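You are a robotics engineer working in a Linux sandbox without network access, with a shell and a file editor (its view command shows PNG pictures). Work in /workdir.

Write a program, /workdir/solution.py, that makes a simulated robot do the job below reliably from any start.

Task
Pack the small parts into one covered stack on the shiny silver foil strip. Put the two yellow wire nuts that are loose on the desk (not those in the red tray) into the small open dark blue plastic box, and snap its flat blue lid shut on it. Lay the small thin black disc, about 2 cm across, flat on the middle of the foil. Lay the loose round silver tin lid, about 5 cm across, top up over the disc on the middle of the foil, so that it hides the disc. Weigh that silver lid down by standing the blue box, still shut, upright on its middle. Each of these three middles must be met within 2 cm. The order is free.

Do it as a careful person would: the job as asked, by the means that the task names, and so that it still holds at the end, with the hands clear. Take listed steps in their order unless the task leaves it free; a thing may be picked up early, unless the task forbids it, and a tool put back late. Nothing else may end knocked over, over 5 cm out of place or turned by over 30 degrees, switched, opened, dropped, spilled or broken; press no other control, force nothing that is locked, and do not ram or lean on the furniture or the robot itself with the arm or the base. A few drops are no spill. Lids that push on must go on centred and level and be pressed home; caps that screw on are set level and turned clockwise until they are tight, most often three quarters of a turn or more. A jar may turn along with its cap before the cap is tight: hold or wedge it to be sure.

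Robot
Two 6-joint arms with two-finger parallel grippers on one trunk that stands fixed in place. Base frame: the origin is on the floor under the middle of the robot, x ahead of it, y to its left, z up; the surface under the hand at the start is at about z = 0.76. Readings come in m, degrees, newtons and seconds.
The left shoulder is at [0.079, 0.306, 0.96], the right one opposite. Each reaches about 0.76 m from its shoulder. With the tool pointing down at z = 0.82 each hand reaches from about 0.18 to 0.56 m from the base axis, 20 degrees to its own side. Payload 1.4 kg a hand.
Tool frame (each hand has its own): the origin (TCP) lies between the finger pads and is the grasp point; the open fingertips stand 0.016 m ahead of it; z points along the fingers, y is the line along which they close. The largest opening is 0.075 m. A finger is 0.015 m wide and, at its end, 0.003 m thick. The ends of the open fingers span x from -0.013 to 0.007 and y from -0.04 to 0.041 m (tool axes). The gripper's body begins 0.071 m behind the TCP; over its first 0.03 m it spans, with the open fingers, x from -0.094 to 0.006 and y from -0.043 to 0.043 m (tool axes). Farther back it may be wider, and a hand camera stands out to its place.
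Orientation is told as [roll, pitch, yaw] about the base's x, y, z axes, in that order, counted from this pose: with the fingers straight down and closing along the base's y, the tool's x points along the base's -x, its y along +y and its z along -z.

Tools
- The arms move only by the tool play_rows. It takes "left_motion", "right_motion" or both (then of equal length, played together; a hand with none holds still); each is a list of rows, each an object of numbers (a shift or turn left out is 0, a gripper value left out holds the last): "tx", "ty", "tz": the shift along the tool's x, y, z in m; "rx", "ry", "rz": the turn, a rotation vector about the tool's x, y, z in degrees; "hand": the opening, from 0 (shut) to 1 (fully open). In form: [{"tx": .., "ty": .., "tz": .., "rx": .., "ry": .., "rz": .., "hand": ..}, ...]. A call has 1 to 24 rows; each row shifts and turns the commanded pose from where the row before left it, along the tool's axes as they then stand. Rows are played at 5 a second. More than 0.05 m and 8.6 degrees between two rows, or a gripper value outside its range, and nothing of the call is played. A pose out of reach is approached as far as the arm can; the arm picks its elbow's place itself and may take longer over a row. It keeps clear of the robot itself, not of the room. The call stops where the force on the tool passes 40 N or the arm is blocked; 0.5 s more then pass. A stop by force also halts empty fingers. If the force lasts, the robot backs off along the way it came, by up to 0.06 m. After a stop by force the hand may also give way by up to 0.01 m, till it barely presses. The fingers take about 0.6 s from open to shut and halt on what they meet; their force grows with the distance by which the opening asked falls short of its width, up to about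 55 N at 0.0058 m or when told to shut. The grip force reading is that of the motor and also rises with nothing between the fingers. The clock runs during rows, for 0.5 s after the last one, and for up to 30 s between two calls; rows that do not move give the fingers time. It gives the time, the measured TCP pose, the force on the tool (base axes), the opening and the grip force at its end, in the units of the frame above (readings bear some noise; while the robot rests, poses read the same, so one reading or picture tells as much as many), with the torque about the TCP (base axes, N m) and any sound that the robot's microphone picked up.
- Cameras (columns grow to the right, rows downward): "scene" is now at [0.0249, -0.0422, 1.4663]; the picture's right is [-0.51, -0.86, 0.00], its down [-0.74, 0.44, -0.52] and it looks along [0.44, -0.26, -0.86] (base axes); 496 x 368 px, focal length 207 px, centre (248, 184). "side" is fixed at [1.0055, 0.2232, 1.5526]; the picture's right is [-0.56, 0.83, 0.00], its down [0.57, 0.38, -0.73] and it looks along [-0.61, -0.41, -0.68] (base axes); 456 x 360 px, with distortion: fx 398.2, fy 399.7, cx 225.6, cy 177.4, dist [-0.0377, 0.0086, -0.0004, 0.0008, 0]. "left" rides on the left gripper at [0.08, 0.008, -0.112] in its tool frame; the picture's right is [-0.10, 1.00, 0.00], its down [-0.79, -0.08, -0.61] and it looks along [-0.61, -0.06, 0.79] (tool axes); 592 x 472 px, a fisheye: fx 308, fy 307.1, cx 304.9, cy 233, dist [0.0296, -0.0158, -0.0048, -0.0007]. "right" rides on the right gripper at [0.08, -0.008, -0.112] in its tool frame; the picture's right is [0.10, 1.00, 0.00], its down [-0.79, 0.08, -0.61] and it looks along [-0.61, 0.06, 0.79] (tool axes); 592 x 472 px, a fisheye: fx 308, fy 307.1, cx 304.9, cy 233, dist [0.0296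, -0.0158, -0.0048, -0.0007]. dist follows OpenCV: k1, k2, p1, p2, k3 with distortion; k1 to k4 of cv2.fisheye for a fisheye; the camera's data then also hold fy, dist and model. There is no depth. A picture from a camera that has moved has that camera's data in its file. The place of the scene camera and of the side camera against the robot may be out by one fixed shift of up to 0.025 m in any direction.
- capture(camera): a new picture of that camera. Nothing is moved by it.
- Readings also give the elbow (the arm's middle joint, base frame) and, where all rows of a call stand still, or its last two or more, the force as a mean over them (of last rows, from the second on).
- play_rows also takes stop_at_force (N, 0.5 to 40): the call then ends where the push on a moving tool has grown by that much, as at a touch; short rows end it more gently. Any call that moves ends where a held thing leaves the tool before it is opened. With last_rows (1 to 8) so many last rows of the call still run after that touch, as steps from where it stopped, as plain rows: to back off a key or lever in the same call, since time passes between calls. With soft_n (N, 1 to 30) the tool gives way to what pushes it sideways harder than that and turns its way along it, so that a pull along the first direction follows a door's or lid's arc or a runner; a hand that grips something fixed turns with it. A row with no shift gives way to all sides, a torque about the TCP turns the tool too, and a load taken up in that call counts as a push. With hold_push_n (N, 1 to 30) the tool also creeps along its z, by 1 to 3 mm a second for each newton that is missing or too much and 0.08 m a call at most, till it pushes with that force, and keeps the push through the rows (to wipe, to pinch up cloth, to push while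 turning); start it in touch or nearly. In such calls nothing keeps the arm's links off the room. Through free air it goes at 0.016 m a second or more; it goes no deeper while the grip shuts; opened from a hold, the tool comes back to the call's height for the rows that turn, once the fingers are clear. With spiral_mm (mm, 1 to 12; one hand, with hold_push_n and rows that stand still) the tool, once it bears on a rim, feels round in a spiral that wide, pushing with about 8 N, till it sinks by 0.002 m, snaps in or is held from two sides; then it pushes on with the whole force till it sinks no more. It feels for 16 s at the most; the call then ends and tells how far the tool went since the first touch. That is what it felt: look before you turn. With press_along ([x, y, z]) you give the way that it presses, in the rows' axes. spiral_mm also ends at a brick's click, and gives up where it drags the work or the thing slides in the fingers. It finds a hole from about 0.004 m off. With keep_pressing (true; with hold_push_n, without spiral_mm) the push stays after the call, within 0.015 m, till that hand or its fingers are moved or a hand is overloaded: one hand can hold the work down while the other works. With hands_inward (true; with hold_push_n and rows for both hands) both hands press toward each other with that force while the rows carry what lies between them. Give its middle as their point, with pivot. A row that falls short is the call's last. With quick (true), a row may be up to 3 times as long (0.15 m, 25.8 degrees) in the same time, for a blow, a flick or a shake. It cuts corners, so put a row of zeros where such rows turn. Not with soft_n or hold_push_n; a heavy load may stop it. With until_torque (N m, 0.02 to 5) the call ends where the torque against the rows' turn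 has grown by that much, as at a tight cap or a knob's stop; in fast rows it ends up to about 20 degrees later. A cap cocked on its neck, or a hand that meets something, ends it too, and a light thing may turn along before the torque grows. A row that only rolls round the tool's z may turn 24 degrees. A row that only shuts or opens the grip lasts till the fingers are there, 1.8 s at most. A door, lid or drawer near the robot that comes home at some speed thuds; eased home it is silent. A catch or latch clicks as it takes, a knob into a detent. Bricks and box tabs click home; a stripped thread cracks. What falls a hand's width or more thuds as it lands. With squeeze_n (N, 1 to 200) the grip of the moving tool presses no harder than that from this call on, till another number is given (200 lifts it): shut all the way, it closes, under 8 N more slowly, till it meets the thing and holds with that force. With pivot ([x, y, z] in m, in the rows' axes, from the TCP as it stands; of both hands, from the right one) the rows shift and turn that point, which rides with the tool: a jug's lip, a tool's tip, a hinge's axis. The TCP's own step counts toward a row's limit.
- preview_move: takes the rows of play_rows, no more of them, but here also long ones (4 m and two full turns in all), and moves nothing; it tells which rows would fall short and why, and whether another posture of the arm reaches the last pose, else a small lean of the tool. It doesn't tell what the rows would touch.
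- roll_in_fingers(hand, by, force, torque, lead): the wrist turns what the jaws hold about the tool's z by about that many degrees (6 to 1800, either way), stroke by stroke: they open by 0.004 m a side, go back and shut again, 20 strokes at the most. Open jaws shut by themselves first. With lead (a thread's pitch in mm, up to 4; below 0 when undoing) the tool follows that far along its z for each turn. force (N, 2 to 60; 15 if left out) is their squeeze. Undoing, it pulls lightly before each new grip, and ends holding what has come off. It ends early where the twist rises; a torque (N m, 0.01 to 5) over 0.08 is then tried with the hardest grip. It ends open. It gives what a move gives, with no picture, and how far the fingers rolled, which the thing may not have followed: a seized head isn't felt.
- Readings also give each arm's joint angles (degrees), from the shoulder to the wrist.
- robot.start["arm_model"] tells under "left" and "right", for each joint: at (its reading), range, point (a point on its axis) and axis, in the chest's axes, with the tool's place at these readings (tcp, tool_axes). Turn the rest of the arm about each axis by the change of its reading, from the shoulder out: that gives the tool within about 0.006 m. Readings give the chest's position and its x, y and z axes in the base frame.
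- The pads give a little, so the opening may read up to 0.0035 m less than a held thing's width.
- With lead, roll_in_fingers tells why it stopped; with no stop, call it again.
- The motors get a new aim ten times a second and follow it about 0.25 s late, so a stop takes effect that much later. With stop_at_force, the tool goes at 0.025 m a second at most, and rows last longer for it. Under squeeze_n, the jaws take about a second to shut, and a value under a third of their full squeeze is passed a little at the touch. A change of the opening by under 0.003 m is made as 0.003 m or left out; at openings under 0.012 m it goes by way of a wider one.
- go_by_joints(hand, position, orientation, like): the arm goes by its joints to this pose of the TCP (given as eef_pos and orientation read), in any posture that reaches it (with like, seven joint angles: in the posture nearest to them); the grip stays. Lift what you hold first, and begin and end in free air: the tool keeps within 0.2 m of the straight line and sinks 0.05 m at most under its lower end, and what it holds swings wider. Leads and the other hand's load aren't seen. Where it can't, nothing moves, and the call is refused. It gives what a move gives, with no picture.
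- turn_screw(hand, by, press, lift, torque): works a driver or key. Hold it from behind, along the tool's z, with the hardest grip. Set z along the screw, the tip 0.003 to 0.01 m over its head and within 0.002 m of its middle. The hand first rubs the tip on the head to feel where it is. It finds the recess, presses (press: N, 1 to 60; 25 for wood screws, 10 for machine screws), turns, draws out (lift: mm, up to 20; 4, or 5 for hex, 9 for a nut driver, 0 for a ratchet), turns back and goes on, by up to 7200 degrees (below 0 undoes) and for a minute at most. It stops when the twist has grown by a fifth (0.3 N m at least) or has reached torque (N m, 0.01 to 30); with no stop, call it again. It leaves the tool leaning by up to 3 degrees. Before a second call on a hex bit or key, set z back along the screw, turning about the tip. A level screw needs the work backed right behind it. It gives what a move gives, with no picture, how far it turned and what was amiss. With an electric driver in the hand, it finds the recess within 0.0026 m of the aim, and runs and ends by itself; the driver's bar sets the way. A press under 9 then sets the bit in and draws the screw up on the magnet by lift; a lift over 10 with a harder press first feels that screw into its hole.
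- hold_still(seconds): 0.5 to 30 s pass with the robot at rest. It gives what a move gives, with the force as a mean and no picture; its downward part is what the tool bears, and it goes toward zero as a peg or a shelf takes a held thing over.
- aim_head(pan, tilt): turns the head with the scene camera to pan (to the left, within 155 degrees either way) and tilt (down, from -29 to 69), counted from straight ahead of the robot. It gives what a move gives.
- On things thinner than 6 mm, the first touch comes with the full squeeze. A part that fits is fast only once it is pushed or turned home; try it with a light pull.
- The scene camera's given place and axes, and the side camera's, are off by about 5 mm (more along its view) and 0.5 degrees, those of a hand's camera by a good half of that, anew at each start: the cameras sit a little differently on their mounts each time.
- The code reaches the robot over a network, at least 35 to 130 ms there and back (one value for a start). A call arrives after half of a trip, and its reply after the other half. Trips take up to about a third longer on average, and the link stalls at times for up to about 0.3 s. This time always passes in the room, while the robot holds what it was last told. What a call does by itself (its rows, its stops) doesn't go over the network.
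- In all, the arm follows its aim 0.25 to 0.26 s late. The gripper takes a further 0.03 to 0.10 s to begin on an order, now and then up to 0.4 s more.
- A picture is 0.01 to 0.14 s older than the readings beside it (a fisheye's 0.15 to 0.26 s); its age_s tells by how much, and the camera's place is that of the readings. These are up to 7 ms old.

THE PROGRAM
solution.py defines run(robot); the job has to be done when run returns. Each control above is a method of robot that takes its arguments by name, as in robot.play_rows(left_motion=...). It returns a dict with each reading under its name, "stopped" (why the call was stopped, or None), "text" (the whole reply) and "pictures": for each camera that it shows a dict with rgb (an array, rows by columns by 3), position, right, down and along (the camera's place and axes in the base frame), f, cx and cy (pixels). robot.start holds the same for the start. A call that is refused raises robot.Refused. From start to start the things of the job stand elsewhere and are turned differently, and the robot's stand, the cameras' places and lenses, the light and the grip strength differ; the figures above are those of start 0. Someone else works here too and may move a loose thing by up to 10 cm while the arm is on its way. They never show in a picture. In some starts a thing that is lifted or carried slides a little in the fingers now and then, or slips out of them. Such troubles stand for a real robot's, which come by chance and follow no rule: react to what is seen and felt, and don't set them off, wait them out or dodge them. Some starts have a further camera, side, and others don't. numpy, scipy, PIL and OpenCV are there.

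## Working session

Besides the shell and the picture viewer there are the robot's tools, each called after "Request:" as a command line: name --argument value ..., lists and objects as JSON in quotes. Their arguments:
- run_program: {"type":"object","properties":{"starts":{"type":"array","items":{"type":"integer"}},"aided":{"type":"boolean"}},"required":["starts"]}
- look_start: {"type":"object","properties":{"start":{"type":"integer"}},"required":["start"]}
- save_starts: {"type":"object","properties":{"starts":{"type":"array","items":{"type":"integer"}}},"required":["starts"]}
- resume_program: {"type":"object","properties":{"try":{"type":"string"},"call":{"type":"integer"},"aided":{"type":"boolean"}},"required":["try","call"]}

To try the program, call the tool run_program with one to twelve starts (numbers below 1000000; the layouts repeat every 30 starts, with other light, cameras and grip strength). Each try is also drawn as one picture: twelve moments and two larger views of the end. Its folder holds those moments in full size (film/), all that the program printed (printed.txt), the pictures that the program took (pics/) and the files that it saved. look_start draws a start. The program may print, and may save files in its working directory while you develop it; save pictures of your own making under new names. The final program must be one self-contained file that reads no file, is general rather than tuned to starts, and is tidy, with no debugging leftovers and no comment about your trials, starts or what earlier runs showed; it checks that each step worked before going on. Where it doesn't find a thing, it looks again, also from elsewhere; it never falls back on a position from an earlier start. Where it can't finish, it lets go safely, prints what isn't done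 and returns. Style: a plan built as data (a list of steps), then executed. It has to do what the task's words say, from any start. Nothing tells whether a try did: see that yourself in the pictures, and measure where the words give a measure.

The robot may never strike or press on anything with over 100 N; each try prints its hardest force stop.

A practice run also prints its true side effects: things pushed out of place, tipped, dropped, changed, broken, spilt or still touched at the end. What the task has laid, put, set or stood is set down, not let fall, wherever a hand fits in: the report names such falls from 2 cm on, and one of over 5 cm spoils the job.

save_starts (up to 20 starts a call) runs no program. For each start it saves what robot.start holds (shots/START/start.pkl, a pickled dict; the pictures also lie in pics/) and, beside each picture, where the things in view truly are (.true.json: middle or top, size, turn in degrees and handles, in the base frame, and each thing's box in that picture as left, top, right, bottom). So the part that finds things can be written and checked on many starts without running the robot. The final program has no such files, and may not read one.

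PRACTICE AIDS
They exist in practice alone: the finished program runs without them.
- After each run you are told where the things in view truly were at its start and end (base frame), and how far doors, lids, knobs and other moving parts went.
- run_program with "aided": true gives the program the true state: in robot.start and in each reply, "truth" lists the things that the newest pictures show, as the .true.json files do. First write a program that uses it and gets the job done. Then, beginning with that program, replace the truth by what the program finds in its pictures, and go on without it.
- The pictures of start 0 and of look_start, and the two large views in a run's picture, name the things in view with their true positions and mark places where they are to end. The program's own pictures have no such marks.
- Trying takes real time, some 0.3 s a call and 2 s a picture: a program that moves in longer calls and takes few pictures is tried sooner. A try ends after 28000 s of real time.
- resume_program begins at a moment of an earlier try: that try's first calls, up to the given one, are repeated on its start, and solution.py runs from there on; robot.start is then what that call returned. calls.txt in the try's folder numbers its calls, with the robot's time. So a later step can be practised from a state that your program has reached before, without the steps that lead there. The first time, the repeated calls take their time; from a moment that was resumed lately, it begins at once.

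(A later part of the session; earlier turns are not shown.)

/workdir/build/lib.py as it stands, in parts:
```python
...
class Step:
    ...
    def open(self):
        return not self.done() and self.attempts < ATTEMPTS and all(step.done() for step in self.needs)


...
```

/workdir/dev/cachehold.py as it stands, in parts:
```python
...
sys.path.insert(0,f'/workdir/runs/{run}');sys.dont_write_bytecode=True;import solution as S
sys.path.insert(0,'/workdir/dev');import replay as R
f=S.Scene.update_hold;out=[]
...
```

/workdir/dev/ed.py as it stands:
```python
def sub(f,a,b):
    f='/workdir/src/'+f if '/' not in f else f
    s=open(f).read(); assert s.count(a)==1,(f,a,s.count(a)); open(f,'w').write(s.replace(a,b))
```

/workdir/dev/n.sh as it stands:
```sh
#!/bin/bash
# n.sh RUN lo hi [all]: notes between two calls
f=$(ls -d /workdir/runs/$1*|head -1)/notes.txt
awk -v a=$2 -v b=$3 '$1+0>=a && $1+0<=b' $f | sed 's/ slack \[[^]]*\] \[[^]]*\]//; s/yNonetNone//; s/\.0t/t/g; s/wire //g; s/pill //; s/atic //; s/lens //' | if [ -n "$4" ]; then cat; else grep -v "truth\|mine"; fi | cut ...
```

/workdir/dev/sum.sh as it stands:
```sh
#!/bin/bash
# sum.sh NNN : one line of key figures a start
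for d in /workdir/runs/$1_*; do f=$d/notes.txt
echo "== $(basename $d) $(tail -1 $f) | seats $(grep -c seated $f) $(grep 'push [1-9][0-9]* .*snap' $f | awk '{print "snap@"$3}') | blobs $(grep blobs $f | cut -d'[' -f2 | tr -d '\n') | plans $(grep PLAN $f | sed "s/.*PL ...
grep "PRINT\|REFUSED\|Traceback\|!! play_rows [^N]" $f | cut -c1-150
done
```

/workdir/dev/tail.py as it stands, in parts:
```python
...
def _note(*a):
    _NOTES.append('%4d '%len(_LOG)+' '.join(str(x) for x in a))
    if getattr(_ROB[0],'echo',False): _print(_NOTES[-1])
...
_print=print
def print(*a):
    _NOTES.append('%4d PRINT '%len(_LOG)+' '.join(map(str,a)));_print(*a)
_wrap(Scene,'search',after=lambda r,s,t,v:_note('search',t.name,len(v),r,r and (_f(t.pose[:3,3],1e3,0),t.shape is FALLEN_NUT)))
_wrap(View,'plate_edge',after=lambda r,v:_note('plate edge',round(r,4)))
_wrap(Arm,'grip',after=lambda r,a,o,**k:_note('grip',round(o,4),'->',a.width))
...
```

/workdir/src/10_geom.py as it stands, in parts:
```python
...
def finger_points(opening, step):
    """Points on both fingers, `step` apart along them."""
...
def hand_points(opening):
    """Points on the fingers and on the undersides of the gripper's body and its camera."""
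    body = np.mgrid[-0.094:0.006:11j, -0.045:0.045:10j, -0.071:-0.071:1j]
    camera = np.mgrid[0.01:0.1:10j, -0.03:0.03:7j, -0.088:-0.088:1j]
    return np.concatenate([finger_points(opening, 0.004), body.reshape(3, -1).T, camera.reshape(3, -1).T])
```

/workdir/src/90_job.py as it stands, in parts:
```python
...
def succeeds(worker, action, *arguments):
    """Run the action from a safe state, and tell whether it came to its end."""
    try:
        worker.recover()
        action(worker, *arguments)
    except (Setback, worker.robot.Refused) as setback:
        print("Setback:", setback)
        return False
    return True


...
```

```bash
cd /workdir; cat > /tmp/e.py <<'EOF'
import sys; sys.path.insert(0,'/workdir/dev')
from ed import sub
sub('10_geom.py','''    camera = np.mgrid[0.01:0.1:10j, -0.03:0.03:7j, -0.088:-0.088:1j]
    return np.concatenate([finger_points(opening, 0.004), body.reshape(3, -1).T, camera.reshape(3, -1).T])
''','''    heel = np.mgrid[-0.094:-0.07:4j, -0.045:0.045:10j, -0.052:-0.052:1j]
    camera = np.mgrid[0.01:0.1:10j, -0.03:0.03:7j, -0.088:-0.088:1j]
    return np.concatenate([finger_points(opening, 0.004)] + [part.reshape(3, -1).T for part in (body, heel, camera)])
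''')
sub('90_job.py','''    except (Setback, worker.robot.Refused) as setback:
        print("Setback:", setback)
''','''    except Exception as setback:               # whatever it is, no load may be left in the hand
        print("Setback:", setback)
''')
sub('/workdir/dev/tail.py','''    _NOTES.append('%4d PRINT '%len(_LOG)+' '.join(map(str,a)));_print(*a)
''','''    _NOTES.append('%4d PRINT '%len(_LOG)+' '.join(map(str,a)));_print(*a)
    if len(a)>1 and isinstance(a[1],Exception) and not isinstance(a[1],(Setback,_ROB[0].Refused)): _note(traceback.format_exc())
''')
EOF
python3 /tmp/e.py && ./mk.sh dev/tail.py && rm -rf src_v7 && cp -r src src_v7
```

```text
1876 solution.py
```

Request:
run_program --starts '[55,56,57,58,59,60,61,62]' --aided true

```text
start 55: the program ran to its end; ended at 292 s after 224 calls; force stops 0; side effects: none; picture: runs/032_start55/film.png
truly, at the start (base frame, m): yellow wire nut middle [0.326, 0.087, 0.769], turned -168.0 degrees; blue pill box middle [0.361, -0.063, 0.781], turned -90.0 degrees; yellow wire nut middle [0.297, 0.113, 0.769], turned -122.0 degrees; lens cap middle [0.251, 0.101, 0.763], turned 106.0 degrees; antistatic bag middle [0.234, -0.14, 0.767], its own corners [[0.213, -0.066, 0.761], [0.217, -0.214, 0.76], [0.254, -0.212, 0.771], [0.25, -0.067, 0.774]], 100% lying open; wide screw tin lid middle [0.22, -0.01, 0.765], turned -90.0 degrees; blue pill box lid middle [0.32, -0.18, 0.763], turned -90.0 degrees; loyalty card middle [0.474, 0.064, 0.76], turned -101.0 degrees; screw bag middle [0.495, -0.111, 0.765], its own corners [[0.448, -0.125, 0.765], [0.509, -0.158, 0.764], [0.54, -0.099, 0.765], [0.481, -0.067, 0.766]], 100% lying open; wide screw tin middle [0.359, 0.323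, 0.779], turned -178.0 degrees; mounting screw middle [0.497, -0.113, 0.763], turned 13.0 degrees; black patch cable middle [0.433, 0.291, 0.763]; plastic vial middle [0.513, 0.158, 0.764], turned -86.0 degrees; white dimmer knob middle [0.542, -0.024, 0.814], turned to -0.0 degrees (shut 0.0, open 300.0); desk display middle [0.516, 0.245, 0.81], turned -34.0 degrees; white dimmer middle [0.542, -0.024, 0.793], turned -82.0 degrees
truly, at the end (base frame, m): yellow wire nut middle [0.217, -0.151, 0.783], turned 91.0 degrees; blue pill box middle [0.232, -0.139, 0.791], turned -136.0 degrees; yellow wire nut middle [0.233, -0.143, 0.779], turned 116.0 degrees; lens cap middle [0.234, -0.136, 0.764], turned 122.0 degrees; antistatic bag middle [0.237, -0.139, 0.762], its own corners [[0.214, -0.066, 0.767], [0.217, -0.212, 0.764], [0.256, -0.212, 0.766], [0.253, -0.066, 0.767]], 100% lying open; wide screw tin lid middle [0.233, -0.14, 0.765], turned -45.0 degrees; narrow screw tin lid middle [0.25, 0.45, 0.793], turned -90.0 degrees; narrow screw tin middle [0.25, 0.45, 0.777], turned -90.0 degrees; wide screw tin middle [0.359, 0.323, 0.779], turned -178.0 degrees; extension cord middle [0.47, -0.403, 0.764]; black patch cable middle [0.433, 0.291, 0.763]; patch cable plug middle [0.441, 0.525, 0.763], turned 165.0 degrees; blue pill box lid middle [0.232, -0.139, 0.815], turned -135.0 degrees; extension cord middle [0.51, -0.266, 0.766]; desk display middle [0.516, 0.245, 0.81], turned -34.0 degrees; extension cord socket middle [0.542, -0.494, 0.772], turned 20.0 degrees
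truly, parts that move: white dimmer knob turns from 0 (shut) to 300 (open) degrees: -0 at the start, -0 to -0 on the way, -0 at the end; clamp strap slides from 2 (shut) to 0 (open) mm: 0.1 at the start, 0.1 to 0.1 on the way, 0.1 at the end; second plate screw turns from 1080 (shut) to 0 (open) degrees: 1080 at the start, 1080 to 1080 on the way, 1080 at the end; near clamp screw turns from 720 (shut) to 0 (open) degrees: 0 at the start, 0 to 0 on the way, 0 at the end; first plate screw turns from 1080 (shut) to 0 (open) degrees: 1080 at the start, 1080 to 1080 on the way, 1080 at the end

start 56: the program ran to its end; ended at 353 s after 249 calls; force stops 0; side effects: none; picture: runs/032_start56/film.png
truly, at the start (base frame, m): yellow wire nut middle [0.384, 0.064, 0.769], turned 133.0 degrees; blue pill box middle [0.371, -0.049, 0.781], turned -90.0 degrees; yellow wire nut middle [0.382, 0.016, 0.769], turned 29.0 degrees; lens cap middle [0.31, 0.14, 0.763], turned 104.0 degrees; antistatic bag middle [0.234, -0.14, 0.767], its own corners [[0.213, -0.066, 0.761], [0.217, -0.214, 0.76], [0.254, -0.212, 0.771], [0.25, -0.067, 0.774]], 100% lying open; wide screw tin lid middle [0.22, -0.01, 0.765], turned -90.0 degrees; blue pill box lid middle [0.32, -0.18, 0.763], turned -90.0 degrees; loyalty card middle [0.474, 0.064, 0.76], turned -101.0 degrees; screw bag middle [0.495, -0.111, 0.765], its own corners [[0.448, -0.125, 0.765], [0.509, -0.158, 0.764], [0.54, -0.099, 0.765], [0.481, -0.067, 0.766]], 100% lying open; mounting screw middle [0.493, -0.103, 0.763], turned 6.0 degrees; mounting screw middle [0.497, -0.113, 0.763], turned 13.0 degrees; mounting screw middle [0.502, -0.122, 0.762], turned 18.0 degrees; black patch cable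 middle [0.433, 0.291, 0.763]; plastic vial middle [0.513, 0.158, 0.764], turned -86.0 degrees; white dimmer knob middle [0.542, -0.024, 0.814], turned to -0.0 degrees (shut 0.0, open 300.0); desk display middle [0.516, 0.245, 0.81], turned -34.0 degrees
truly, at the end (base frame, m): yellow wire nut middle [0.248, -0.128, 0.783], turned 38.0 degrees; blue pill box middle [0.234, -0.141, 0.792], turned -137.0 degrees; yellow wire nut middle [0.223, -0.151, 0.784], turned 10.0 degrees; lens cap middle [0.236, -0.139, 0.764], turned 75.0 degrees; antistatic bag middle [0.236, -0.14, 0.762], its own corners [[0.215, -0.067, 0.767], [0.215, -0.214, 0.764], [0.254, -0.214, 0.766], [0.254, -0.068, 0.767]], 99% lying open; wide screw tin lid middle [0.235, -0.145, 0.766], turned -30.0 degrees; narrow screw tin lid middle [0.25, 0.45, 0.793], turned -90.0 degrees; narrow screw tin middle [0.25, 0.45, 0.777], turned -90.0 degrees; wide screw tin middle [0.357, 0.421, 0.779], turned -145.0 degrees; black patch cable middle [0.433, 0.291, 0.763]; patch cable plug middle [0.441, 0.525, 0.763], turned 165.0 degrees; extension cord middle [0.47, -0.403, 0.764]; blue pill box lid middle [0.234, -0.141, 0.816], turned -136.0 degrees; desk display middle [0.516, 0.245, 0.81], turned -34.0 degrees; extension cord middle [0.51, -0.266, 0.766]; extension cord socket middle [0.542, -0.494, 0.772], turned 20.0 degrees
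truly, parts that move: white dimmer knob turns from 0 (shut) to 300 (open) degrees: -0 at the start, -0 to -0 on the way, -0 at the end; clamp strap slides from 2 (shut) to 0 (open) mm: 0.1 at the start, 0.1 to 0.1 on the way, 0.1 at the end; second plate screw turns from 1080 (shut) to 0 (open) degrees: 1080 at the start, 1080 to 1080 on the way, 1080 at the end; near clamp screw turns from 720 (shut) to 0 (open) degrees: 0 at the start, 0 to 0 on the way, 0 at the end; first plate screw turns from 1080 (shut) to 0 (open) degrees: 1080 at the start, 1080 to 1080 on the way, 1080 at the end
Setback: the black disc is not where it was

start 57: the program ran to its end; ended at 285 s after 220 calls; force stops 0; side effects: none; picture: runs/032_start57/film.png
truly, at the start (base frame, m): yellow wire nut middle [0.282, 0.003, 0.769], turned 145.0 degrees; blue pill box middle [0.36, -0.1, 0.781], turned -90.0 degrees; yellow wire nut middle [0.37, 0.056, 0.769], turned -102.0 degrees; lens cap middle [0.28, -0.093, 0.763], turned -163.0 degrees; antistatic bag middle [0.234, -0.19, 0.767], its own corners [[0.213, -0.116, 0.761], [0.217, -0.264, 0.76], [0.254, -0.262, 0.771], [0.25, -0.117, 0.774]], 100% lying open; wide screw tin lid middle [0.22, -0.06, 0.765], turned -90.0 degrees; blue pill box lid middle [0.32, -0.23, 0.763], turned -90.0 degrees; screw bag middle [0.495, -0.161, 0.765], its own corners [[0.448, -0.175, 0.765], [0.509, -0.208, 0.764], [0.54, -0.149, 0.765], [0.481, -0.117, 0.766]], 100% lying open; mounting screw middle [0.493, -0.153, 0.763], turned 6.0 degrees; mounting screw middle [0.497, -0.163, 0.763], turned 13.0 degrees; loyalty card middle [0.474, 0.014, 0.76], turned -101.0 degrees; mounting screw middle [0.502, -0.172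, 0.762], turned 18.0 degrees; white dimmer knob middle [0.542, -0.074, 0.814], turned to -0.0 degrees (shut 0.0, open 300.0); wide screw tin middle [0.275, 0.301, 0.779], turned 124.0 degrees; white dimmer middle [0.542, -0.074, 0.793], turned -82.0 degrees; clamp strap middle [0.552, -0.141, 0.785], slid to 0.0001 (shut 0.002, open 0.0)
truly, at the end (base frame, m): yellow wire nut middle [0.243, -0.18, 0.783], turned 113.0 degrees; blue pill box middle [0.233, -0.187, 0.791], turned -151.0 degrees; yellow wire nut middle [0.218, -0.194, 0.783], turned -117.0 degrees; lens cap middle [0.231, -0.193, 0.764], turned 109.0 degrees; antistatic bag middle [0.236, -0.189, 0.762], its own corners [[0.213, -0.115, 0.765], [0.216, -0.262, 0.765], [0.255, -0.262, 0.767], [0.252, -0.115, 0.765]], 100% lying open; wide screw tin lid middle [0.234, -0.188, 0.765], turned -43.0 degrees; narrow screw tin lid middle [0.25, 0.4, 0.793], turned -90.0 degrees; narrow screw tin middle [0.25, 0.4, 0.777], turned -90.0 degrees; wide screw tin middle [0.275, 0.301, 0.779], turned 124.0 degrees; blue pill box lid middle [0.233, -0.187, 0.815], turned -151.0 degrees; patch cable plug middle [0.441, 0.475, 0.763], turned 165.0 degrees; extension cord middle [0.47, -0.453, 0.764]; black patch cable middle [0.433, 0.241, 0.763]; extension cord middle [0.51, -0.316, 0.766]; extension cord socket middle [0.542, -0.544, 0.772], turned 20.0 degrees; long screwdriver middle [0.574, -0.22, 0.771], turned 67.0 degrees
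truly, parts that move: white dimmer knob turns from 0 (shut) to 300 (open) degrees: -0 at the start, -0 to -0 on the way, -0 at the end; clamp strap slides from 2 (shut) to 0 (open) mm: 0.1 at the start, 0.1 to 0.1 on the way, 0.1 at the end; second plate screw turns from 1080 (shut) to 0 (open) degrees: 1080 at the start, 1080 to 1080 on the way, 1080 at the end; first plate screw turns from 1080 (shut) to 0 (open) degrees: 1080 at the start, 1080 to 1080 on the way, 1080 at the end; near clamp screw turns from 720 (shut) to 0 (open) degrees: 0 at the start, 0 to 0 on the way, 0 at the end

start 58: the program ran to its end; ended at 305 s after 218 calls; force stops 0; side effects: none; picture: runs/032_start58/film.png
truly, at the start (base frame, m): yellow wire nut middle [0.325, 0.177, 0.769], turned -15.0 degrees; blue pill box middle [0.312, -0.053, 0.781], turned -90.0 degrees; yellow wire nut middle [0.296, 0.069, 0.769], turned -111.0 degrees; lens cap middle [0.269, 0.006, 0.763], turned -1.0 degrees; antistatic bag middle [0.234, -0.14, 0.767], its own corners [[0.213, -0.066, 0.761], [0.217, -0.214, 0.76], [0.254, -0.212, 0.771], [0.25, -0.067, 0.774]], 100% lying open; wide screw tin lid middle [0.22, -0.01, 0.765], turned -90.0 degrees; blue pill box lid middle [0.32, -0.18, 0.763], turned -90.0 degrees; black patch cable middle [0.433, 0.291, 0.763]; loyalty card middle [0.474, 0.064, 0.76], turned -101.0 degrees; wide screw tin middle [0.317, 0.364, 0.779], turned -56.0 degrees; plastic vial middle [0.513, 0.159, 0.764], turned -86.0 degrees; desk display middle [0.516, 0.245, 0.81], turned -34.0 degrees; screw bag middle [0.495, -0.111, 0.765], its own corners [[0.448, -0.125, 0.765], [0.509, -0.158, 0.764], [0.54, -0.099, 0.765], [0.481, -0.067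, 0.766]], 100% lying open; mounting screw middle [0.497, -0.113, 0.763], turned 13.0 degrees; white dimmer knob middle [0.542, -0.024, 0.814], turned to -0.0 degrees (shut 0.0, open 300.0); patch cable plug middle [0.561, 0.171, 0.763], turned 86.0 degrees
truly, at the end (base frame, m): yellow wire nut middle [0.244, -0.129, 0.783], turned -120.0 degrees; blue pill box middle [0.234, -0.137, 0.791], turned -134.0 degrees; yellow wire nut middle [0.225, -0.15, 0.783], turned 158.0 degrees; lens cap middle [0.239, -0.144, 0.764], turned -70.0 degrees; antistatic bag middle [0.236, -0.139, 0.762], its own corners [[0.213, -0.066, 0.765], [0.216, -0.213, 0.765], [0.255, -0.212, 0.767], [0.252, -0.065, 0.766]], 100% lying open; wide screw tin lid middle [0.234, -0.138, 0.765], turned -74.0 degrees; narrow screw tin lid middle [0.25, 0.45, 0.793], turned -90.0 degrees; narrow screw tin middle [0.25, 0.45, 0.777], turned -90.0 degrees; wide screw tin middle [0.317, 0.364, 0.779], turned -56.0 degrees; extension cord middle [0.47, -0.403, 0.764]; black patch cable middle [0.433, 0.291, 0.763]; patch cable plug middle [0.441, 0.525, 0.763], turned 165.0 degrees; blue pill box lid middle [0.234, -0.137, 0.815], turned -134.0 degrees; extension cord middle [0.51, -0.266, 0.766]; extension cord socket middle [0.542, -0.493, 0.772], turned 20.0 degrees; desk display middle [0.516, 0.245, 0.81], turned -34.0 degrees
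truly, parts that move: white dimmer knob turns from 0 (shut) to 300 (open) degrees: -0 at the start, -0 to -0 on the way, -0 at the end; clamp strap slides from 2 (shut) to 0 (open) mm: 0.1 at the start, 0.1 to 0.1 on the way, 0.1 at the end; second plate screw turns from 1080 (shut) to 0 (open) degrees: 1080 at the start, 1080 to 1080 on the way, 1080 at the end; near clamp screw turns from 720 (shut) to 0 (open) degrees: 0 at the start, 0 to 0 on the way, 0 at the end; first plate screw turns from 1080 (shut) to 0 (open) degrees: 1080 at the start, 1080 to 1080 on the way, 1080 at the end

start 59: the program ran to its end; ended at 327 s after 228 calls; force stops 0; side effects: none; picture: runs/032_start59/film.png
truly, at the start (base frame, m): yellow wire nut middle [0.571, 0.047, 0.769], turned -92.0 degrees; blue pill box middle [0.31, -0.078, 0.781], turned -135.0 degrees; yellow wire nut middle [0.452, 0.011, 0.769], turned -127.0 degrees; lens cap middle [0.323, -0.158, 0.763], turned -40.0 degrees; antistatic bag middle [0.208, -0.123, 0.767], its own corners [[0.245, -0.056, 0.761], [0.144, -0.163, 0.76], [0.171, -0.188, 0.771], [0.271, -0.083, 0.774]], 100% lying open; wide screw tin lid middle [0.29, -0.021, 0.765], turned -135.0 degrees; screw bag middle [0.413, -0.287, 0.765], its own corners [[0.37, -0.264, 0.765], [0.389, -0.33, 0.764], [0.453, -0.31, 0.765], [0.434, -0.246, 0.766]], 100% lying open; white dimmer knob middle [0.508, -0.259, 0.814], turned to -0.0 degrees (shut 0.0, open 300.0); mounting screw middle [0.413, -0.29, 0.763], turned -32.0 degrees; mounting screw middle [0.41, -0.299, 0.762], turned -27.0 degrees; blue pill box lid middle [0.24, -0.212, 0.763], turned -135.0 degrees; clamp strap middle [0.467, -0.313, 0.785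], slid to 0.0001 (shut 0.002, open 0.0); white dimmer middle [0.508, -0.259, 0.793], turned -127.0 degrees; white metal box middle [0.503, -0.265, 0.78], turned -127.0 degrees; long screwdriver middle [0.428, -0.385, 0.771], turned 22.0 degrees; extension cord middle [0.314, -0.408, 0.766]
truly, at the end (base frame, m): yellow wire nut middle [0.206, -0.121, 0.779], turned 134.0 degrees; blue pill box middle [0.212, -0.123, 0.791], turned -152.0 degrees; yellow wire nut middle [0.228, -0.118, 0.779], turned -43.0 degrees; lens cap middle [0.215, -0.114, 0.764], turned 26.0 degrees; antistatic bag middle [0.211, -0.119, 0.762], its own corners [[0.244, -0.05, 0.767], [0.147, -0.16, 0.763], [0.176, -0.185, 0.765], [0.273, -0.076, 0.767]], 100% lying open; wide screw tin lid middle [0.21, -0.123, 0.765], turned 144.0 degrees; extension cord middle [0.314, -0.408, 0.766]; long screwdriver middle [0.428, -0.385, 0.771], turned 22.0 degrees; extension cord middle [0.189, -0.476, 0.764]; wire stripper middle [0.421, -0.422, 0.765], turned 23.0 degrees; wire stripper handle middle [0.408, -0.449, 0.765], turned to 0.0 degrees (shut 0.0, open 18.0); spinner wheel middle [0.408, -0.501, 0.767], turned to -0.0 degrees (shut 0.0, open 360.0); fidget spinner middle [0.408, -0.501, 0.767], turned -31.0 degrees; mounting screw middle [0.41, -0.299, 0.762], turned -27.0 degrees; screw bag middle [0.413, -0.287, 0.765], its own corners [[0.37, -0.264, 0.765], [0.389, -0.33, 0.764], [0.453, -0.31, 0.765], [0.434, -0.246, 0.766]], 100% lying open; mounting screw middle [0.413, -0.29, 0.763], turned -32.0 degrees
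truly, parts that move: white dimmer knob turns from 0 (shut) to 300 (open) degrees: -0 at the start, -0 to -0 on the way, -0 at the end; clamp strap slides from 2 (shut) to 0 (open) mm: 0.1 at the start, 0.1 to 0.1 on the way, 0.1 at the end; wire stripper handle turns from 0 (shut) to 18 (open) degrees: 0 at the start, 0 to 0 on the way, 0 at the end; spinner wheel turns from 0 (shut) to 360 (open) degrees: -0 at the start, -0 to -0 on the way, -0 at the end; second plate screw turns from 1080 (shut) to 0 (open) degrees: 1080 at the start, 1080 to 1080 on the way, 1080 at the end; first plate screw turns from 1080 (shut) to 0 (open) degrees: 1080 at the start, 1080 to 1080 on the way, 1080 at the end; near clamp screw turns from 720 (shut) to 0 (open) degrees: 0 at the start, 0 to 0 on the way, 0 at the end; far clamp screw turns from 720 (shut) to 0 (open) degrees: 0 at the start, 0 to 0 on the way, 0 at the end

start 60: the program ran to its end; ended at 307 s after 234 calls; force stops 0; side effects: none; picture: runs/032_start60/film.png
truly, at the start (base frame, m): yellow wire nut middle [0.392, 0.072, 0.769], turned -41.0 degrees; blue pill box middle [0.376, -0.158, 0.781], turned -135.0 degrees; yellow wire nut middle [0.291, -0.127, 0.769], turned -74.0 degrees; lens cap middle [0.326, -0.078, 0.763], turned -115.0 degrees; antistatic bag middle [0.208, -0.123, 0.767], its own corners [[0.245, -0.056, 0.761], [0.144, -0.163, 0.76], [0.171, -0.188, 0.771], [0.271, -0.083, 0.774]], 100% lying open; wide screw tin lid middle [0.29, -0.021, 0.765], turned -135.0 degrees; extension cord middle [0.314, -0.408, 0.766]; long screwdriver middle [0.427, -0.385, 0.771], turned 22.0 degrees; screw bag middle [0.413, -0.287, 0.765], its own corners [[0.37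, -0.264, 0.765], [0.389, -0.33, 0.764], [0.453, -0.31, 0.765], [0.434, -0.246, 0.766]], 100% lying open; mounting screw middle [0.41, -0.3, 0.762], turned -27.0 degrees; mounting screw middle [0.413, -0.29, 0.763], turned -32.0 degrees; clamp strap middle [0.467, -0.313, 0.785], slid to 0.0001 (shut 0.002, open 0.0); wire stripper middle [0.421, -0.422, 0.765], turned 23.0 degrees; blue pill box lid middle [0.24, -0.212, 0.763], turned -135.0 degrees; white dimmer knob middle [0.508, -0.259, 0.814], turned to -0.0 degrees (shut 0.0, open 300.0); wire stripper handle middle [0.408, -0.449, 0.765], turned to 0.0 degrees (shut 0.0, open 18.0)
truly, at the end (base frame, m): yellow wire nut middle [0.197, -0.129, 0.779], turned -65.0 degrees; blue pill box middle [0.203, -0.13, 0.791], turned -163.0 degrees; lens cap middle [0.192, -0.134, 0.764], turned 160.0 degrees; antistatic bag middle [0.206, -0.125, 0.762], its own corners [[0.244, -0.059, 0.767], [0.139, -0.162, 0.764], [0.166, -0.189, 0.766], [0.271, -0.087, 0.767]], 100% lying open; wide screw tin lid middle [0.201, -0.131, 0.765], turned 176.0 degrees; extension cord middle [0.314, -0.408, 0.766]; long screwdriver middle [0.427, -0.385, 0.771], turned 22.0 degrees; extension cord middle [0.189, -0.476, 0.764]; wire stripper middle [0.421, -0.422, 0.765], turned 23.0 degrees; wire stripper handle middle [0.408, -0.449, 0.765], turned to 0.0 degrees (shut 0.0, open 18.0); spinner wheel middle [0.408, -0.501, 0.767], turned to -0.0 degrees (shut 0.0, open 360.0); fidget spinner middle [0.408, -0.501, 0.767], turned -31.0 degrees; screw bag middle [0.413, -0.287, 0.765], its own corners [[0.37, -0.264, 0.765], [0.389, -0.33, 0.764], [0.453, -0.31, 0.765], [0.434, -0.246, 0.766]], 100% lying open; blue wire spool middle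 [0.407, -0.551, 0.78], turned -135.0 degrees; cord label card middle [0.361, -0.564, 0.76], its own corners [[0.361, -0.515, 0.76], [0.311, -0.558, 0.76], [0.36, -0.614, 0.76], [0.41, -0.57, 0.76]], 100% lying open; extension cord socket middle [0.176, -0.591, 0.772], turned -25.0 degrees
truly, parts that move: clamp strap slides from 2 (shut) to 0 (open) mm: 0.1 at the start, 0.1 to 0.1 on the way, 0.1 at the end; white dimmer knob turns from 0 (shut) to 300 (open) degrees: -0 at the start, -0 to -0 on the way, -0 at the end; wire stripper handle turns from 0 (shut) to 18 (open) degrees: 0 at the start, 0 to 0 on the way, 0 at the end; spinner wheel turns from 0 (shut) to 360 (open) degrees: -0 at the start, -0 to -0 on the way, -0 at the end; second plate screw turns from 1080 (shut) to 0 (open) degrees: 1080 at the start, 1080 to 1080 on the way, 1080 at the end; first plate screw turns from 1080 (shut) to 0 (open) degrees: 1080 at the start, 1080 to 1080 on the way, 1080 at the end; near clamp screw turns from 720 (shut) to 0 (open) degrees: 0 at the start, 0 to 0 on the way, 0 at the end; far clamp screw turns from 720 (shut) to 0 (open) degrees: 0 at the start, 0 to 0 on the way, 0 at the end
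Setback: the tin lid is not where it was

start 61: the program ran to its end; ended at 302 s after 224 calls; force stops 0; side effects: none; picture: runs/032_start61/film.png
truly, at the start (base frame, m): yellow wire nut middle [0.301, 0.32, 0.769], turned -107.0 degrees; blue pill box middle [0.305, 0.06, 0.781], turned -90.0 degrees; yellow wire nut middle [0.345, 0.009, 0.769], turned 29.0 degrees; lens cap middle [0.192, 0.218, 0.763], turned 81.0 degrees; antistatic bag middle [0.234, -0.04, 0.767], its own corners [[0.213, 0.034, 0.761], [0.217, -0.114, 0.76], [0.254, -0.112, 0.771], [0.25, 0.033, 0.774]], 100% lying open; wide screw tin lid middle [0.22, 0.09, 0.765], turned -90.0 degrees; blue pill box lid middle [0.32, -0.08, 0.763], turned -90.0 degrees; black patch cable middle [0.433, 0.391, 0.763]; desk display middle [0.516, 0.345, 0.81], turned -34.0 degrees; plastic vial middle [0.513, 0.258, 0.764], turned -86.0 degrees; loyalty card middle [0.474, 0.164, 0.76], turned -101.0 degrees; screw bag middle [0.495, -0.011, 0.765], its own corners [[0.448, -0.025, 0.765], [0.509, -0.058, 0.764], [0.54, 0.001, 0.765], [0.481, 0.033, 0.766]], 100% lying open; narrow screw tin lid middle [0.25, 0.55, 0.793], turned -90.0 degrees; patch cable plug middle [0.561, 0.271, 0.763], turned 86.0 degrees; white dimmer knob middle [0.542, 0.076, 0.814], turned to -0.0 degrees (shut 0.0, open 300.0); narrow screw tin middle [0.25, 0.55, 0.777], turned -90.0 degrees
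truly, at the end (base frame, m): yellow wire nut middle [0.225, -0.033, 0.783], turned -167.0 degrees; blue pill box middle [0.229, -0.043, 0.791], turned -61.0 degrees; yellow wire nut middle [0.24, -0.054, 0.783], turned 15.0 degrees; lens cap middle [0.229, -0.033, 0.764], turned 11.0 degrees; antistatic bag middle [0.232, -0.042, 0.762], its own corners [[0.21, 0.032, 0.766], [0.21, -0.115, 0.766], [0.249, -0.115, 0.766], [0.25, 0.031, 0.767]], 100% lying open; wide screw tin lid middle [0.231, -0.043, 0.765], turned -122.0 degrees; narrow screw tin lid middle [0.25, 0.55, 0.793], turned -90.0 degrees; narrow screw tin middle [0.25, 0.55, 0.777], turned -90.0 degrees; black patch cable middle [0.433, 0.391, 0.763]; wide screw tin middle [0.162, 0.568, 0.779], turned -92.0 degrees; extension cord middle [0.47, -0.303, 0.764]; desk display middle [0.516, 0.345, 0.81], turned -34.0 degrees; string light bundle middle [0.496, -0.562, 0.782], turned -78.0 degrees; extension cord socket middle [0.542, -0.394, 0.772], turned 20.0 degrees; patch cable plug middle [0.442, 0.625, 0.763], turned 165.0 degrees; plastic vial middle [0.513, 0.258, 0.764], turned -86.0 degrees
truly, parts that move: white dimmer knob turns from 0 (shut) to 300 (open) degrees: -0 at the start, -0 to -0 on the way, -0 at the end; clamp strap slides from 2 (shut) to 0 (open) mm: 0.1 at the start, 0.1 to 0.1 on the way, 0.1 at the end; near clamp screw turns from 720 (shut) to 0 (open) degrees: 0 at the start, 0 to 0 on the way, 0 at the end; first plate screw turns from 1080 (shut) to 0 (open) degrees: 1080 at the start, 1080 to 1080 on the way, 1080 at the end; second plate screw turns from 1080 (shut) to 0 (open) degrees: 1080 at the start, 1080 to 1080 on the way, 1080 at the end; far clamp screw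 turns from 720 (shut) to 0 (open) degrees: 0 at the start, 0 to 0 on the way, 0 at the end

start 62: the program ran to its end; ended at 303 s after 226 calls; force stops 0; side effects: none; picture: runs/032_start62/film.png
truly, at the start (base frame, m): yellow wire nut middle [0.378, 0.223, 0.769], turned 170.0 degrees; blue pill box middle [0.328, -0.029, 0.781], turned -90.0 degrees; yellow wire nut middle [0.308, 0.09, 0.769], turned -122.0 degrees; lens cap middle [0.253, 0.14, 0.763], turned -18.0 degrees; antistatic bag middle [0.234, -0.14, 0.767], its own corners [[0.213, -0.066, 0.761], [0.217, -0.214, 0.76], [0.254, -0.212, 0.771], [0.25, -0.067, 0.774]], 100% lying open; wide screw tin lid middle [0.22, -0.01, 0.765], turned -90.0 degrees; blue pill box lid middle [0.32, -0.18, 0.763], turned -90.0 degrees; black patch cable middle [0.433, 0.291, 0.763]; desk display middle [0.516, 0.245, 0.81], turned -34.0 degrees; loyalty card middle [0.474, 0.064, 0.76], turned -101.0 degrees; screw bag middle [0.495, -0.111, 0.765], its own corners [[0.448, -0.125, 0.765], [0.509, -0.158, 0.764], [0.54, -0.099, 0.765], [0.481, -0.067, 0.766]], 100% lying open; plastic vial middle [0.513, 0.158, 0.764], turned -86.0 degrees; white dimmer knob middle [0.542, -0.024, 0.814], turned to -0.0 degrees (shut 0.0, open 300.0); white dimmer middle [0.542, -0.024, 0.793], turned -82.0 degrees; narrow screw tin lid middle [0.25, 0.45, 0.793], turned -90.0 degrees; white metal box middle [0.543, -0.032, 0.78], turned -82.0 degrees
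truly, at the end (base frame, m): yellow wire nut middle [0.246, -0.122, 0.783], turned 51.0 degrees; blue pill box middle [0.236, -0.137, 0.791], turned -134.0 degrees; yellow wire nut middle [0.226, -0.146, 0.783], turned 149.0 degrees; lens cap middle [0.233, -0.135, 0.764], turned 29.0 degrees; antistatic bag middle [0.236, -0.139, 0.762], its own corners [[0.213, -0.066, 0.766], [0.215, -0.213, 0.765], [0.254, -0.212, 0.767], [0.252, -0.066, 0.766]], 100% lying open; wide screw tin lid middle [0.236, -0.139, 0.765], turned -150.0 degrees; narrow screw tin lid middle [0.25, 0.45, 0.793], turned -90.0 degrees; narrow screw tin middle [0.25, 0.45, 0.777], turned -90.0 degrees; wide screw tin middle [0.353, 0.463, 0.779], turned -48.0 degrees; black patch cable middle [0.433, 0.291, 0.763]; extension cord middle [0.47, -0.403, 0.764]; patch cable plug middle [0.441, 0.525, 0.763], turned 165.0 degrees; blue pill box lid middle [0.236, -0.137, 0.815], turned -134.0 degrees; desk display middle [0.516, 0.245, 0.81], turned -34.0 degrees; extension cord middle [0.51, -0.266, 0.766]; extension cord socket middle [0.542, -0.494, 0.772], turned 20.0 degrees
truly, parts that move: white dimmer knob turns from 0 (shut) to 300 (open) degrees: -0 at the start, -0 to -0 on the way, -0 at the end; clamp strap slides from 2 (shut) to 0 (open) mm: 0.1 at the start, 0.1 to 0.1 on the way, 0.1 at the end; second plate screw turns from 1080 (shut) to 0 (open) degrees: 1080 at the start, 1080 to 1080 on the way, 1080 at the end; near clamp screw turns from 720 (shut) to 0 (open) degrees: 0 at the start, 0 to 0 on the way, 0 at the end; first plate screw turns from 1080 (shut) to 0 (open) degrees: 1080 at the start, 1080 to 1080 on the way, 1080 at the end
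```

```bash
cd /workdir; dev/sum.sh 032; dev/n.sh 032_start60 140 240 a
```

```text
== 032_start55  224 real 360 cpu 29 | seats 1 snap@16 | blobs   0 101]  1   1   1  87 176] | plans n:r0(0.5) n:r12(0.8) lid:r0(0.4) disc:r0(0.2) tin:r-12(1.9) box:r0(0.3) 
== 032_start56  249 real 419 cpu 32 | seats 1 snap@16 | blobs 86]  4 106 113] | plans n:l0(0.1) n:r0(0.1) lid:r0(0.4) disc:l0(0.0) disc:l0(0.0) tin:r0(1.2) box:r0(0.3) 
 161 PRINT Setback: the black disc is not where it was
== 032_start57  220 real 352 cpu 30 | seats 1 snap@16 | blobs 108]104 113] | plans n:r12(0.8) n:r0(0.0) lid:r0(0.4) disc:r0(0.5) tin:r-12(1.9) box:r0(0.3) 
== 032_start58  218 real 358 cpu 29 | seats 1 snap@16 | blobs 88]98 87] | plans n:l0(0.0) n:l0(0.0) lid:r0(0.4) disc:r12(2.8) tin:r0(1.2) box:r0(0.3) 
== 032_start59  228 real 411 cpu 30 | seats 1 snap@16 | blobs 173]324] | plans n:r12(0.8) n:l24(1.7) lid:r0(0.1) disc:r0(0.2) tin:r0(1.2) box:r0(0.4) 
== 032_start60  234 real 396 cpu 32 | seats 1 snap@16 | blobs 176]182 119] | plans n:r12(0.8) n:r0(0.0) lid:r0(0.1) disc:r0(0.3) tin:r0(0.0) box:r0(0.1) 
 200 PRINT Setback: the tin lid is not where it was
== 032_start61  224 real 388 cpu 28 | seats 1 snap@16 | blobs 72]107  80] | plans n:l0(0.0) n:l0(0.0) lid:l0(0.2) disc:l-12(1.0) tin:l0(1.2) box:l0(0.2) 
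== 032_start62  226 real 386 cpu 29 | seats 1 snap@16 | blobs 84]111  82] | plans n:l0(0.0) n:l0(0.0) lid:r0(0.4) disc:r0(0.4) tin:r-24(3.3) box:r0(0.2) 
 144 seated [0.1 0.5 1.1] [0.11 0.16]
 145 push 8 [0.79 -0.55 0.70] [1.9, 1.5, 7.2] None
 146 !! play_rows None snap
 146 push 16 [-0.31 0.75 -1.11] [-3.0, -1.4, 13.4] snap
 147 push 1 [0.66 -0.49 0.77] [-5.4, -1.8, 1.3] None
 148 grip 0.04 -> 0.0403
 152 look right [375 -159 820][44 -0] box:0.93 lid:0.88 disc:0.95 foil:0.88
 152      truth nut[369 -157 769]y-28t96 box[376 -158 781]y-134t0 cap[326 -78 763]y-115t0 bag[208 -123 767]  tin lid[290 -21 765]y-135t0  box lid[376 -158 805]y-135t0
 152      mine  box[375.2 -157.6 760.0]y44.8 lid[290.3 -21.2 760.0]y0.0 disc[325.7 -78.2 760.0]y0.0 foil[208.5 -123.1 760.0]y45.0 
 154 PLAN black disc OnTop ('right', '[326 -78 761][90 0]', 0.022, 0.3)
 157 look right [326 -78 820][90 0] box:0.73 disc:0.93 foil:0.77
 157      truth nut[369 -157 769]y-28t96 box[376 -158 781]y-134t0 cap[326 -78 763]y-115t0 bag[208 -123 767]  tin lid[290 -21 765]y-135t0  box lid[376 -158 805]y-135t0
 157      mine  box[375.0 -157.8 760.0]y44.7 disc[325.7 -78.2 760.0]y0.0 foil[207.6 -124.1 760.0]y45.9 
 160 lowered err [-1.5 0.0 -0.1] [0.16 -0.06] F [0.7, -1.0, 0.9]
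 161 grip 0 -> 0.0211
 162 release [207 -124 761][15 -0] 1.2
 167 look right [246 -163 772][-45 -0] lid:0.66 foil:0.64
 167      truth nut[369 -157 769]y-28t96 box[376 -158 781]y-134t0 cap[247 -165 777]y109t0 bag[208 -123 767]  tin lid[290 -21 765]y-135t0  box lid[376 -158 805]y-135t0
 167      mine  lid[290.1 -21.3 760.0]y0.0 foil[208.3 -120.9 760.0]y45.7 hold [-3.3 0.0 16.2][-127.2 127.2 -0.2]
 168 release [208 -121 761][15 -0] 1.2
 172 lowered err [0.3 0.3 0.9] [-0.14 0.10] F [-0.8, -0.2, 2.3]
 173 grip 0.03 -> 0.03
 177 look right [238 -113 820][15 -0] disc:0.99 foil:0.94
 177      truth nut[369 -157 769]y-28t96 box[376 -158 781]y-134t0 cap[209 -124 765]y171t4 bag[210 -126 764]  tin lid[290 -21 765]y-135t0  box lid[376 -158 805]y-135t0
 177      mine  disc[208.9 -122.7 761.0]y-75.1 foil[208.5 -123.8 760.0]y47.1 
 178 grip 0.071 -> 0.0706
 180 PLAN tin lid Over ('right', '[290 -21 761][45 0]', 0.051, 0.0)
 183 look right [290 -21 820][45 0] box:0.89 lid:0.91
 183      truth nut[369 -157 769]y-28t96 box[376 -158 781]y-134t0 cap[209 -124 765]y171t4 bag[210 -126 764]  tin lid[290 -21 765]y-135t0  box lid[376 -158 805]y-135t0
 183      mine  box[375.1 -158.0 760.0]y45.1 lid[290.1 -20.6 760.0]y0.0 
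 185 lowered err [-0.8 0.1 -0.0] [0.15 -0.21] F [0.2, -1.6, 1.2]
 186 grip 0 -> 0.0492
 187 release [208 -124 761][15 -0] 1.2
 191 look right [238 -115 797][15 -0] disc:0.99 foil:0.94
 191      truth nut[369 -157 769]y-28t96 box[376 -158 781]y-134t0 cap[209 -124 765]y171t4 bag[210 -126 764]  tin lid[240 -115 803]y-165t0  box lid[376 -158 805]y-135t0
 191      mine  disc[208.9 -122.8 761.0]y-75.1 foil[209.4 -122.9 760.0]y47.1 hold [-3.8 0.0 16.2][-0.0 179.7 0.2]
 192 release [209 -123 761][15 -0] 1.2
 195 lowered err [-0.1 -0.7 0.8] [-0.05 -0.03] F [-1.0, -2.3, 3.8]
 196 grip 0.059 -> 0.0591
 200 look right [238 -116 820][15 -0] lid:0.28? disc:0.0? foil:0.89
 200      truth nut[369 -157 769]y-28t96 box[376 -158 781]y-134t0 cap[193 -133 764]y172t0 bag[206 -125 762]  tin lid[202 -131 765]y176t1  box lid[376 -158 805]y-135t0
 200      mine  foil[203.8 -123.5 760.0]y43.8 
 200 PRINT Setback: the tin lid is not where it was
 201 grip 0.075 -> 0.0749
 205 look right [247 -111 870][24 0] disc:0.0? foil:0.9
 205      truth nut[369 -157 769]y-28t96 box[376 -158 781]y-134t0 cap[193 -133 764]y172t0 bag[206 -125 762]  tin lid[202 -131 765]y176t1  box lid[376 -158 805]y-135t0
 205      mine  foil[203.5 -123.9 760.0]y43.8 
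 208 look right [247 -104 870][79 0] box:0.82 disc:0.0? foil:0.84
 208      truth nut[369 -157 769]y-28t96 box[376 -158 781]y-134t0 cap[193 -133 764]y172t0 bag[206 -125 762]  tin lid[202 -131 765]y176t1  box lid[376 -158 805]y-135t0
 208      mine  box[375.0 -158.0 760.0]y44.8 foil[205.5 -124.2 760.0]y44.3 
 211 look right [237 -134 870][-31 0] box:0.91 disc:0.0? foil:0.89
 211      truth nut[369 -157 769]y-28t96 box[376 -158 781]y-134t0 cap[193 -133 764]y172t0 bag[206 -125 762]  tin lid[202 -131 765]y176t1  box lid[376 -158 805]y-135t0
 211      mine  box[375.1 -158.2 760.0]y45.3 foil[203.2 -123.4 760.0]y43.8 
 211 search tin lid 3 True ('[202 -129 761]', False)
 212 grip 0.052 -> 0.0541
 214 PLAN blue box OnTop ('right', '[375 -158 784][45 0]', 0.032, 0.1)
 217 look right [375 -158 820][45 0] box:0.93 lid:0.91
 217      truth nut[369 -157 769]y-28t96 box[376 -158 781]y-134t0 cap[193 -133 764]y172t0 bag[206 -125 762]  tin lid[202 -131 765]y176t1  box lid[376 -158 805]y-135t0
 217      mine  box[375.1 -157.3 760.0]y44.9 lid[201.2 -129.9 761.0]y43.8 
 219 lowered err [-0.2 0.8 0.1] [-0.13 -0.31] F [0.6, 0.0, 1.3]
 220 grip 0 -> 0.0307
 221 release [199 -130 793][0 -1] 0.3
 225 look right [256 -130 819][0 -1] lid:0.79
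 225      truth nut[255 -131 806]y-79t96 box[259 -132 819]y-178t0 cap[193 -133 764]y172t0 bag[206 -125 762]  tin lid[202 -131 765]y176t1  box lid[259 -132 843]y-179t0
 225      mine  lid[201.8 -129.0 761.0]y43.8 hold [-3.2 0.0 37.7][0.4 179.3 0.4]
 226 release [202 -129 793][15 -1] 0.2
 228 lowered err [-1.1 -0.5 -0.5] [0.10 -0.06] F [1.8, 0.4, 1.4]
 229 grip 0.04 -> 0.0396
 233 look right [254 -115 831][15 -1] box:0.87
 233      truth nut[197 -129 779]y-65t96 box[203 -130 791]y-163t0 cap[192 -134 764]y160t1 bag[206 -125 762]  tin lid[201 -131 765]y176t0  box lid[203 -130 815]y-164t0
 233      mine  box[201.4 -128.6 771.0]y15.8 
 234 real 396 cpu 32
```

```bash
cd /workdir; ls runs/032_start60 runs/032_start60/film; ls runs/032_start60/pics | tail -30; cat dev/calls.py; cd dev; python3 calls.py 032_start60 right 190 201
```

```text
runs/032_start60:
calls.txt
film
film.png
log.z
notes.txt
pics
printed.txt
solution.py

runs/032_start60/film:
00_0s.png
01_19s.png
02_38s.png
03_56s.png
04_76s.png
05_106s.png
06_134s.png
07_160s.png
08_189s.png
09_224s.png
10_267s.png
11_307s.png
151_right.json
151_right.png
160_right.json
160_right.png
177_right.json
177_right.png
183_right.json
183_right.png
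194_right.json
194_right.png
205_right.json
205_right.png
212_right.json
212_right.png
220_right.json
220_right.png
230_right.json
230_right.png
235_right.json
235_right.png
239_right.json
239_right.png
242_right.json
242_right.png
249_right.json
249_right.png
257_right.json
257_right.png
266_right.json
266_right.png
"""calls.py RUN side lo hi"""
import pickle,zlib,sys
start,log=pickle.loads(zlib.decompress(open('/workdir/runs/'+sys.argv[1]+'/log.z','rb').read()));s=sys.argv[2]
for lo,hi in zip(sys.argv[3::2],sys.argv[4::2]):
  for i in range(int(lo)-1,int(hi)):
    n,k,r=log[i]
    if isinstance(r,dict) and n!='capture' and s+'_eef_pos' in r:
        t=r['text'];j=t.find('out of reach')
        print(i+1,r['time_s'],n[:4],[len(v) if isinstance(v,list) else v for v in k.values()],r[s+'_eef_pos'],r[s+'_orientation'],r[s+'_force'],r[s+'_gripper_width'],r[s+'_gripper_force'],t[j:j+150] if j>0 else '',(r['stopped'] or '')[:20],r.get('heard') or '')
190 248.8 hold [0.5] [0.2374, -0.1163, 0.815] [0.2, 1.3, 19.3] [2.1, 2.0, -1.1] 0.0492 16.7   
193 250.3 play [3] [0.2075, -0.1248, 0.8149] [0.3, 1.4, 19.4] [2.9, 1.4, -1.4] 0.0492 16.4   
194 252.7 play [9] [0.2059, -0.1247, 0.7779] [0.2, 1.4, 19.5] [0.5, -0.8, 2.8] 0.0492 16.1   
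195 253.7 play [2] [0.2061, -0.1246, 0.7773] [0.2, 1.5, 19.4] [-1.0, -2.3, 3.8] 0.0492 16.5   
196 254.6 play [1] [0.2061, -0.1247, 0.7773] [0.2, 1.6, 19.4] [-1.5, -3.2, 3.3] 0.0591 0.0   
197 256.4 play [6] [0.2142, -0.1173, 0.8432] [1.5, -0.9, 19.3] [-0.2, -0.7, 1.6] 0.0591 0.1   
198 257.6 play [3] [0.2355, -0.1163, 0.8355] [0.3, 1.7, 19.1] [-2.4, -1.5, 0.7] 0.0591 0.0   
199 258.6 hold [0.5] [0.2356, -0.1163, 0.8355] [0.3, 1.7, 19.1] [-3.6, -2.0, -0.3] 0.0591 0.0   
201 259.8 play [1] [0.2363, -0.117, 0.8349] [0.3, 1.8, 19.6] [-2.7, -1.4, 0.3] 0.0749 0.0   
```

```bash
cd /workdir; python3 -c "
from PIL import Image
import glob
fs=['runs/032_start60/pics/'+f for f in []]
import os
print(os.listdir('runs/032_start60/pics')[:5])
ims=[Image.open('runs/032_start60/'+p) for p in ['pics/%s_right.png'%n for n in ('194','205','212')] if os.path.exists('runs/032_start60/'+p)]
print(len(ims))
"; cat dev/pics.py
```

```text
['151_right.png', '083_left.json', '054_left.png', '093_right.json', '016_right.json']
3
"""pics.py RUN call... : the captures at these calls side by side"""
import sys,pickle,zlib,cv2,numpy as np
start,log=pickle.loads(zlib.decompress(open(sys.argv[1]+'/log.z','rb').read()))
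ims=[]
for c in map(int,sys.argv[2:]):
    n,k,r=log[c-1];im=(255*(r['pictures'][k['camera']]['rgb'][...,::-1]/255.)**0.75).astype('uint8').copy()
    cv2.putText(im,str(c),(5,20),0,0.7,(255,255,255),2);ims.append(im)
while len(ims)%2: ims.append(ims[0]*0)
cv2.imwrite('view/pics.png',np.vstack([np.hstack(ims[i:i+2]) for i in range(0,len(ims),2)]))
```

```bash
cd /workdir; python3 dev/pics.py runs/032_start60 177 191 200 205
```

```text
(no output)
```

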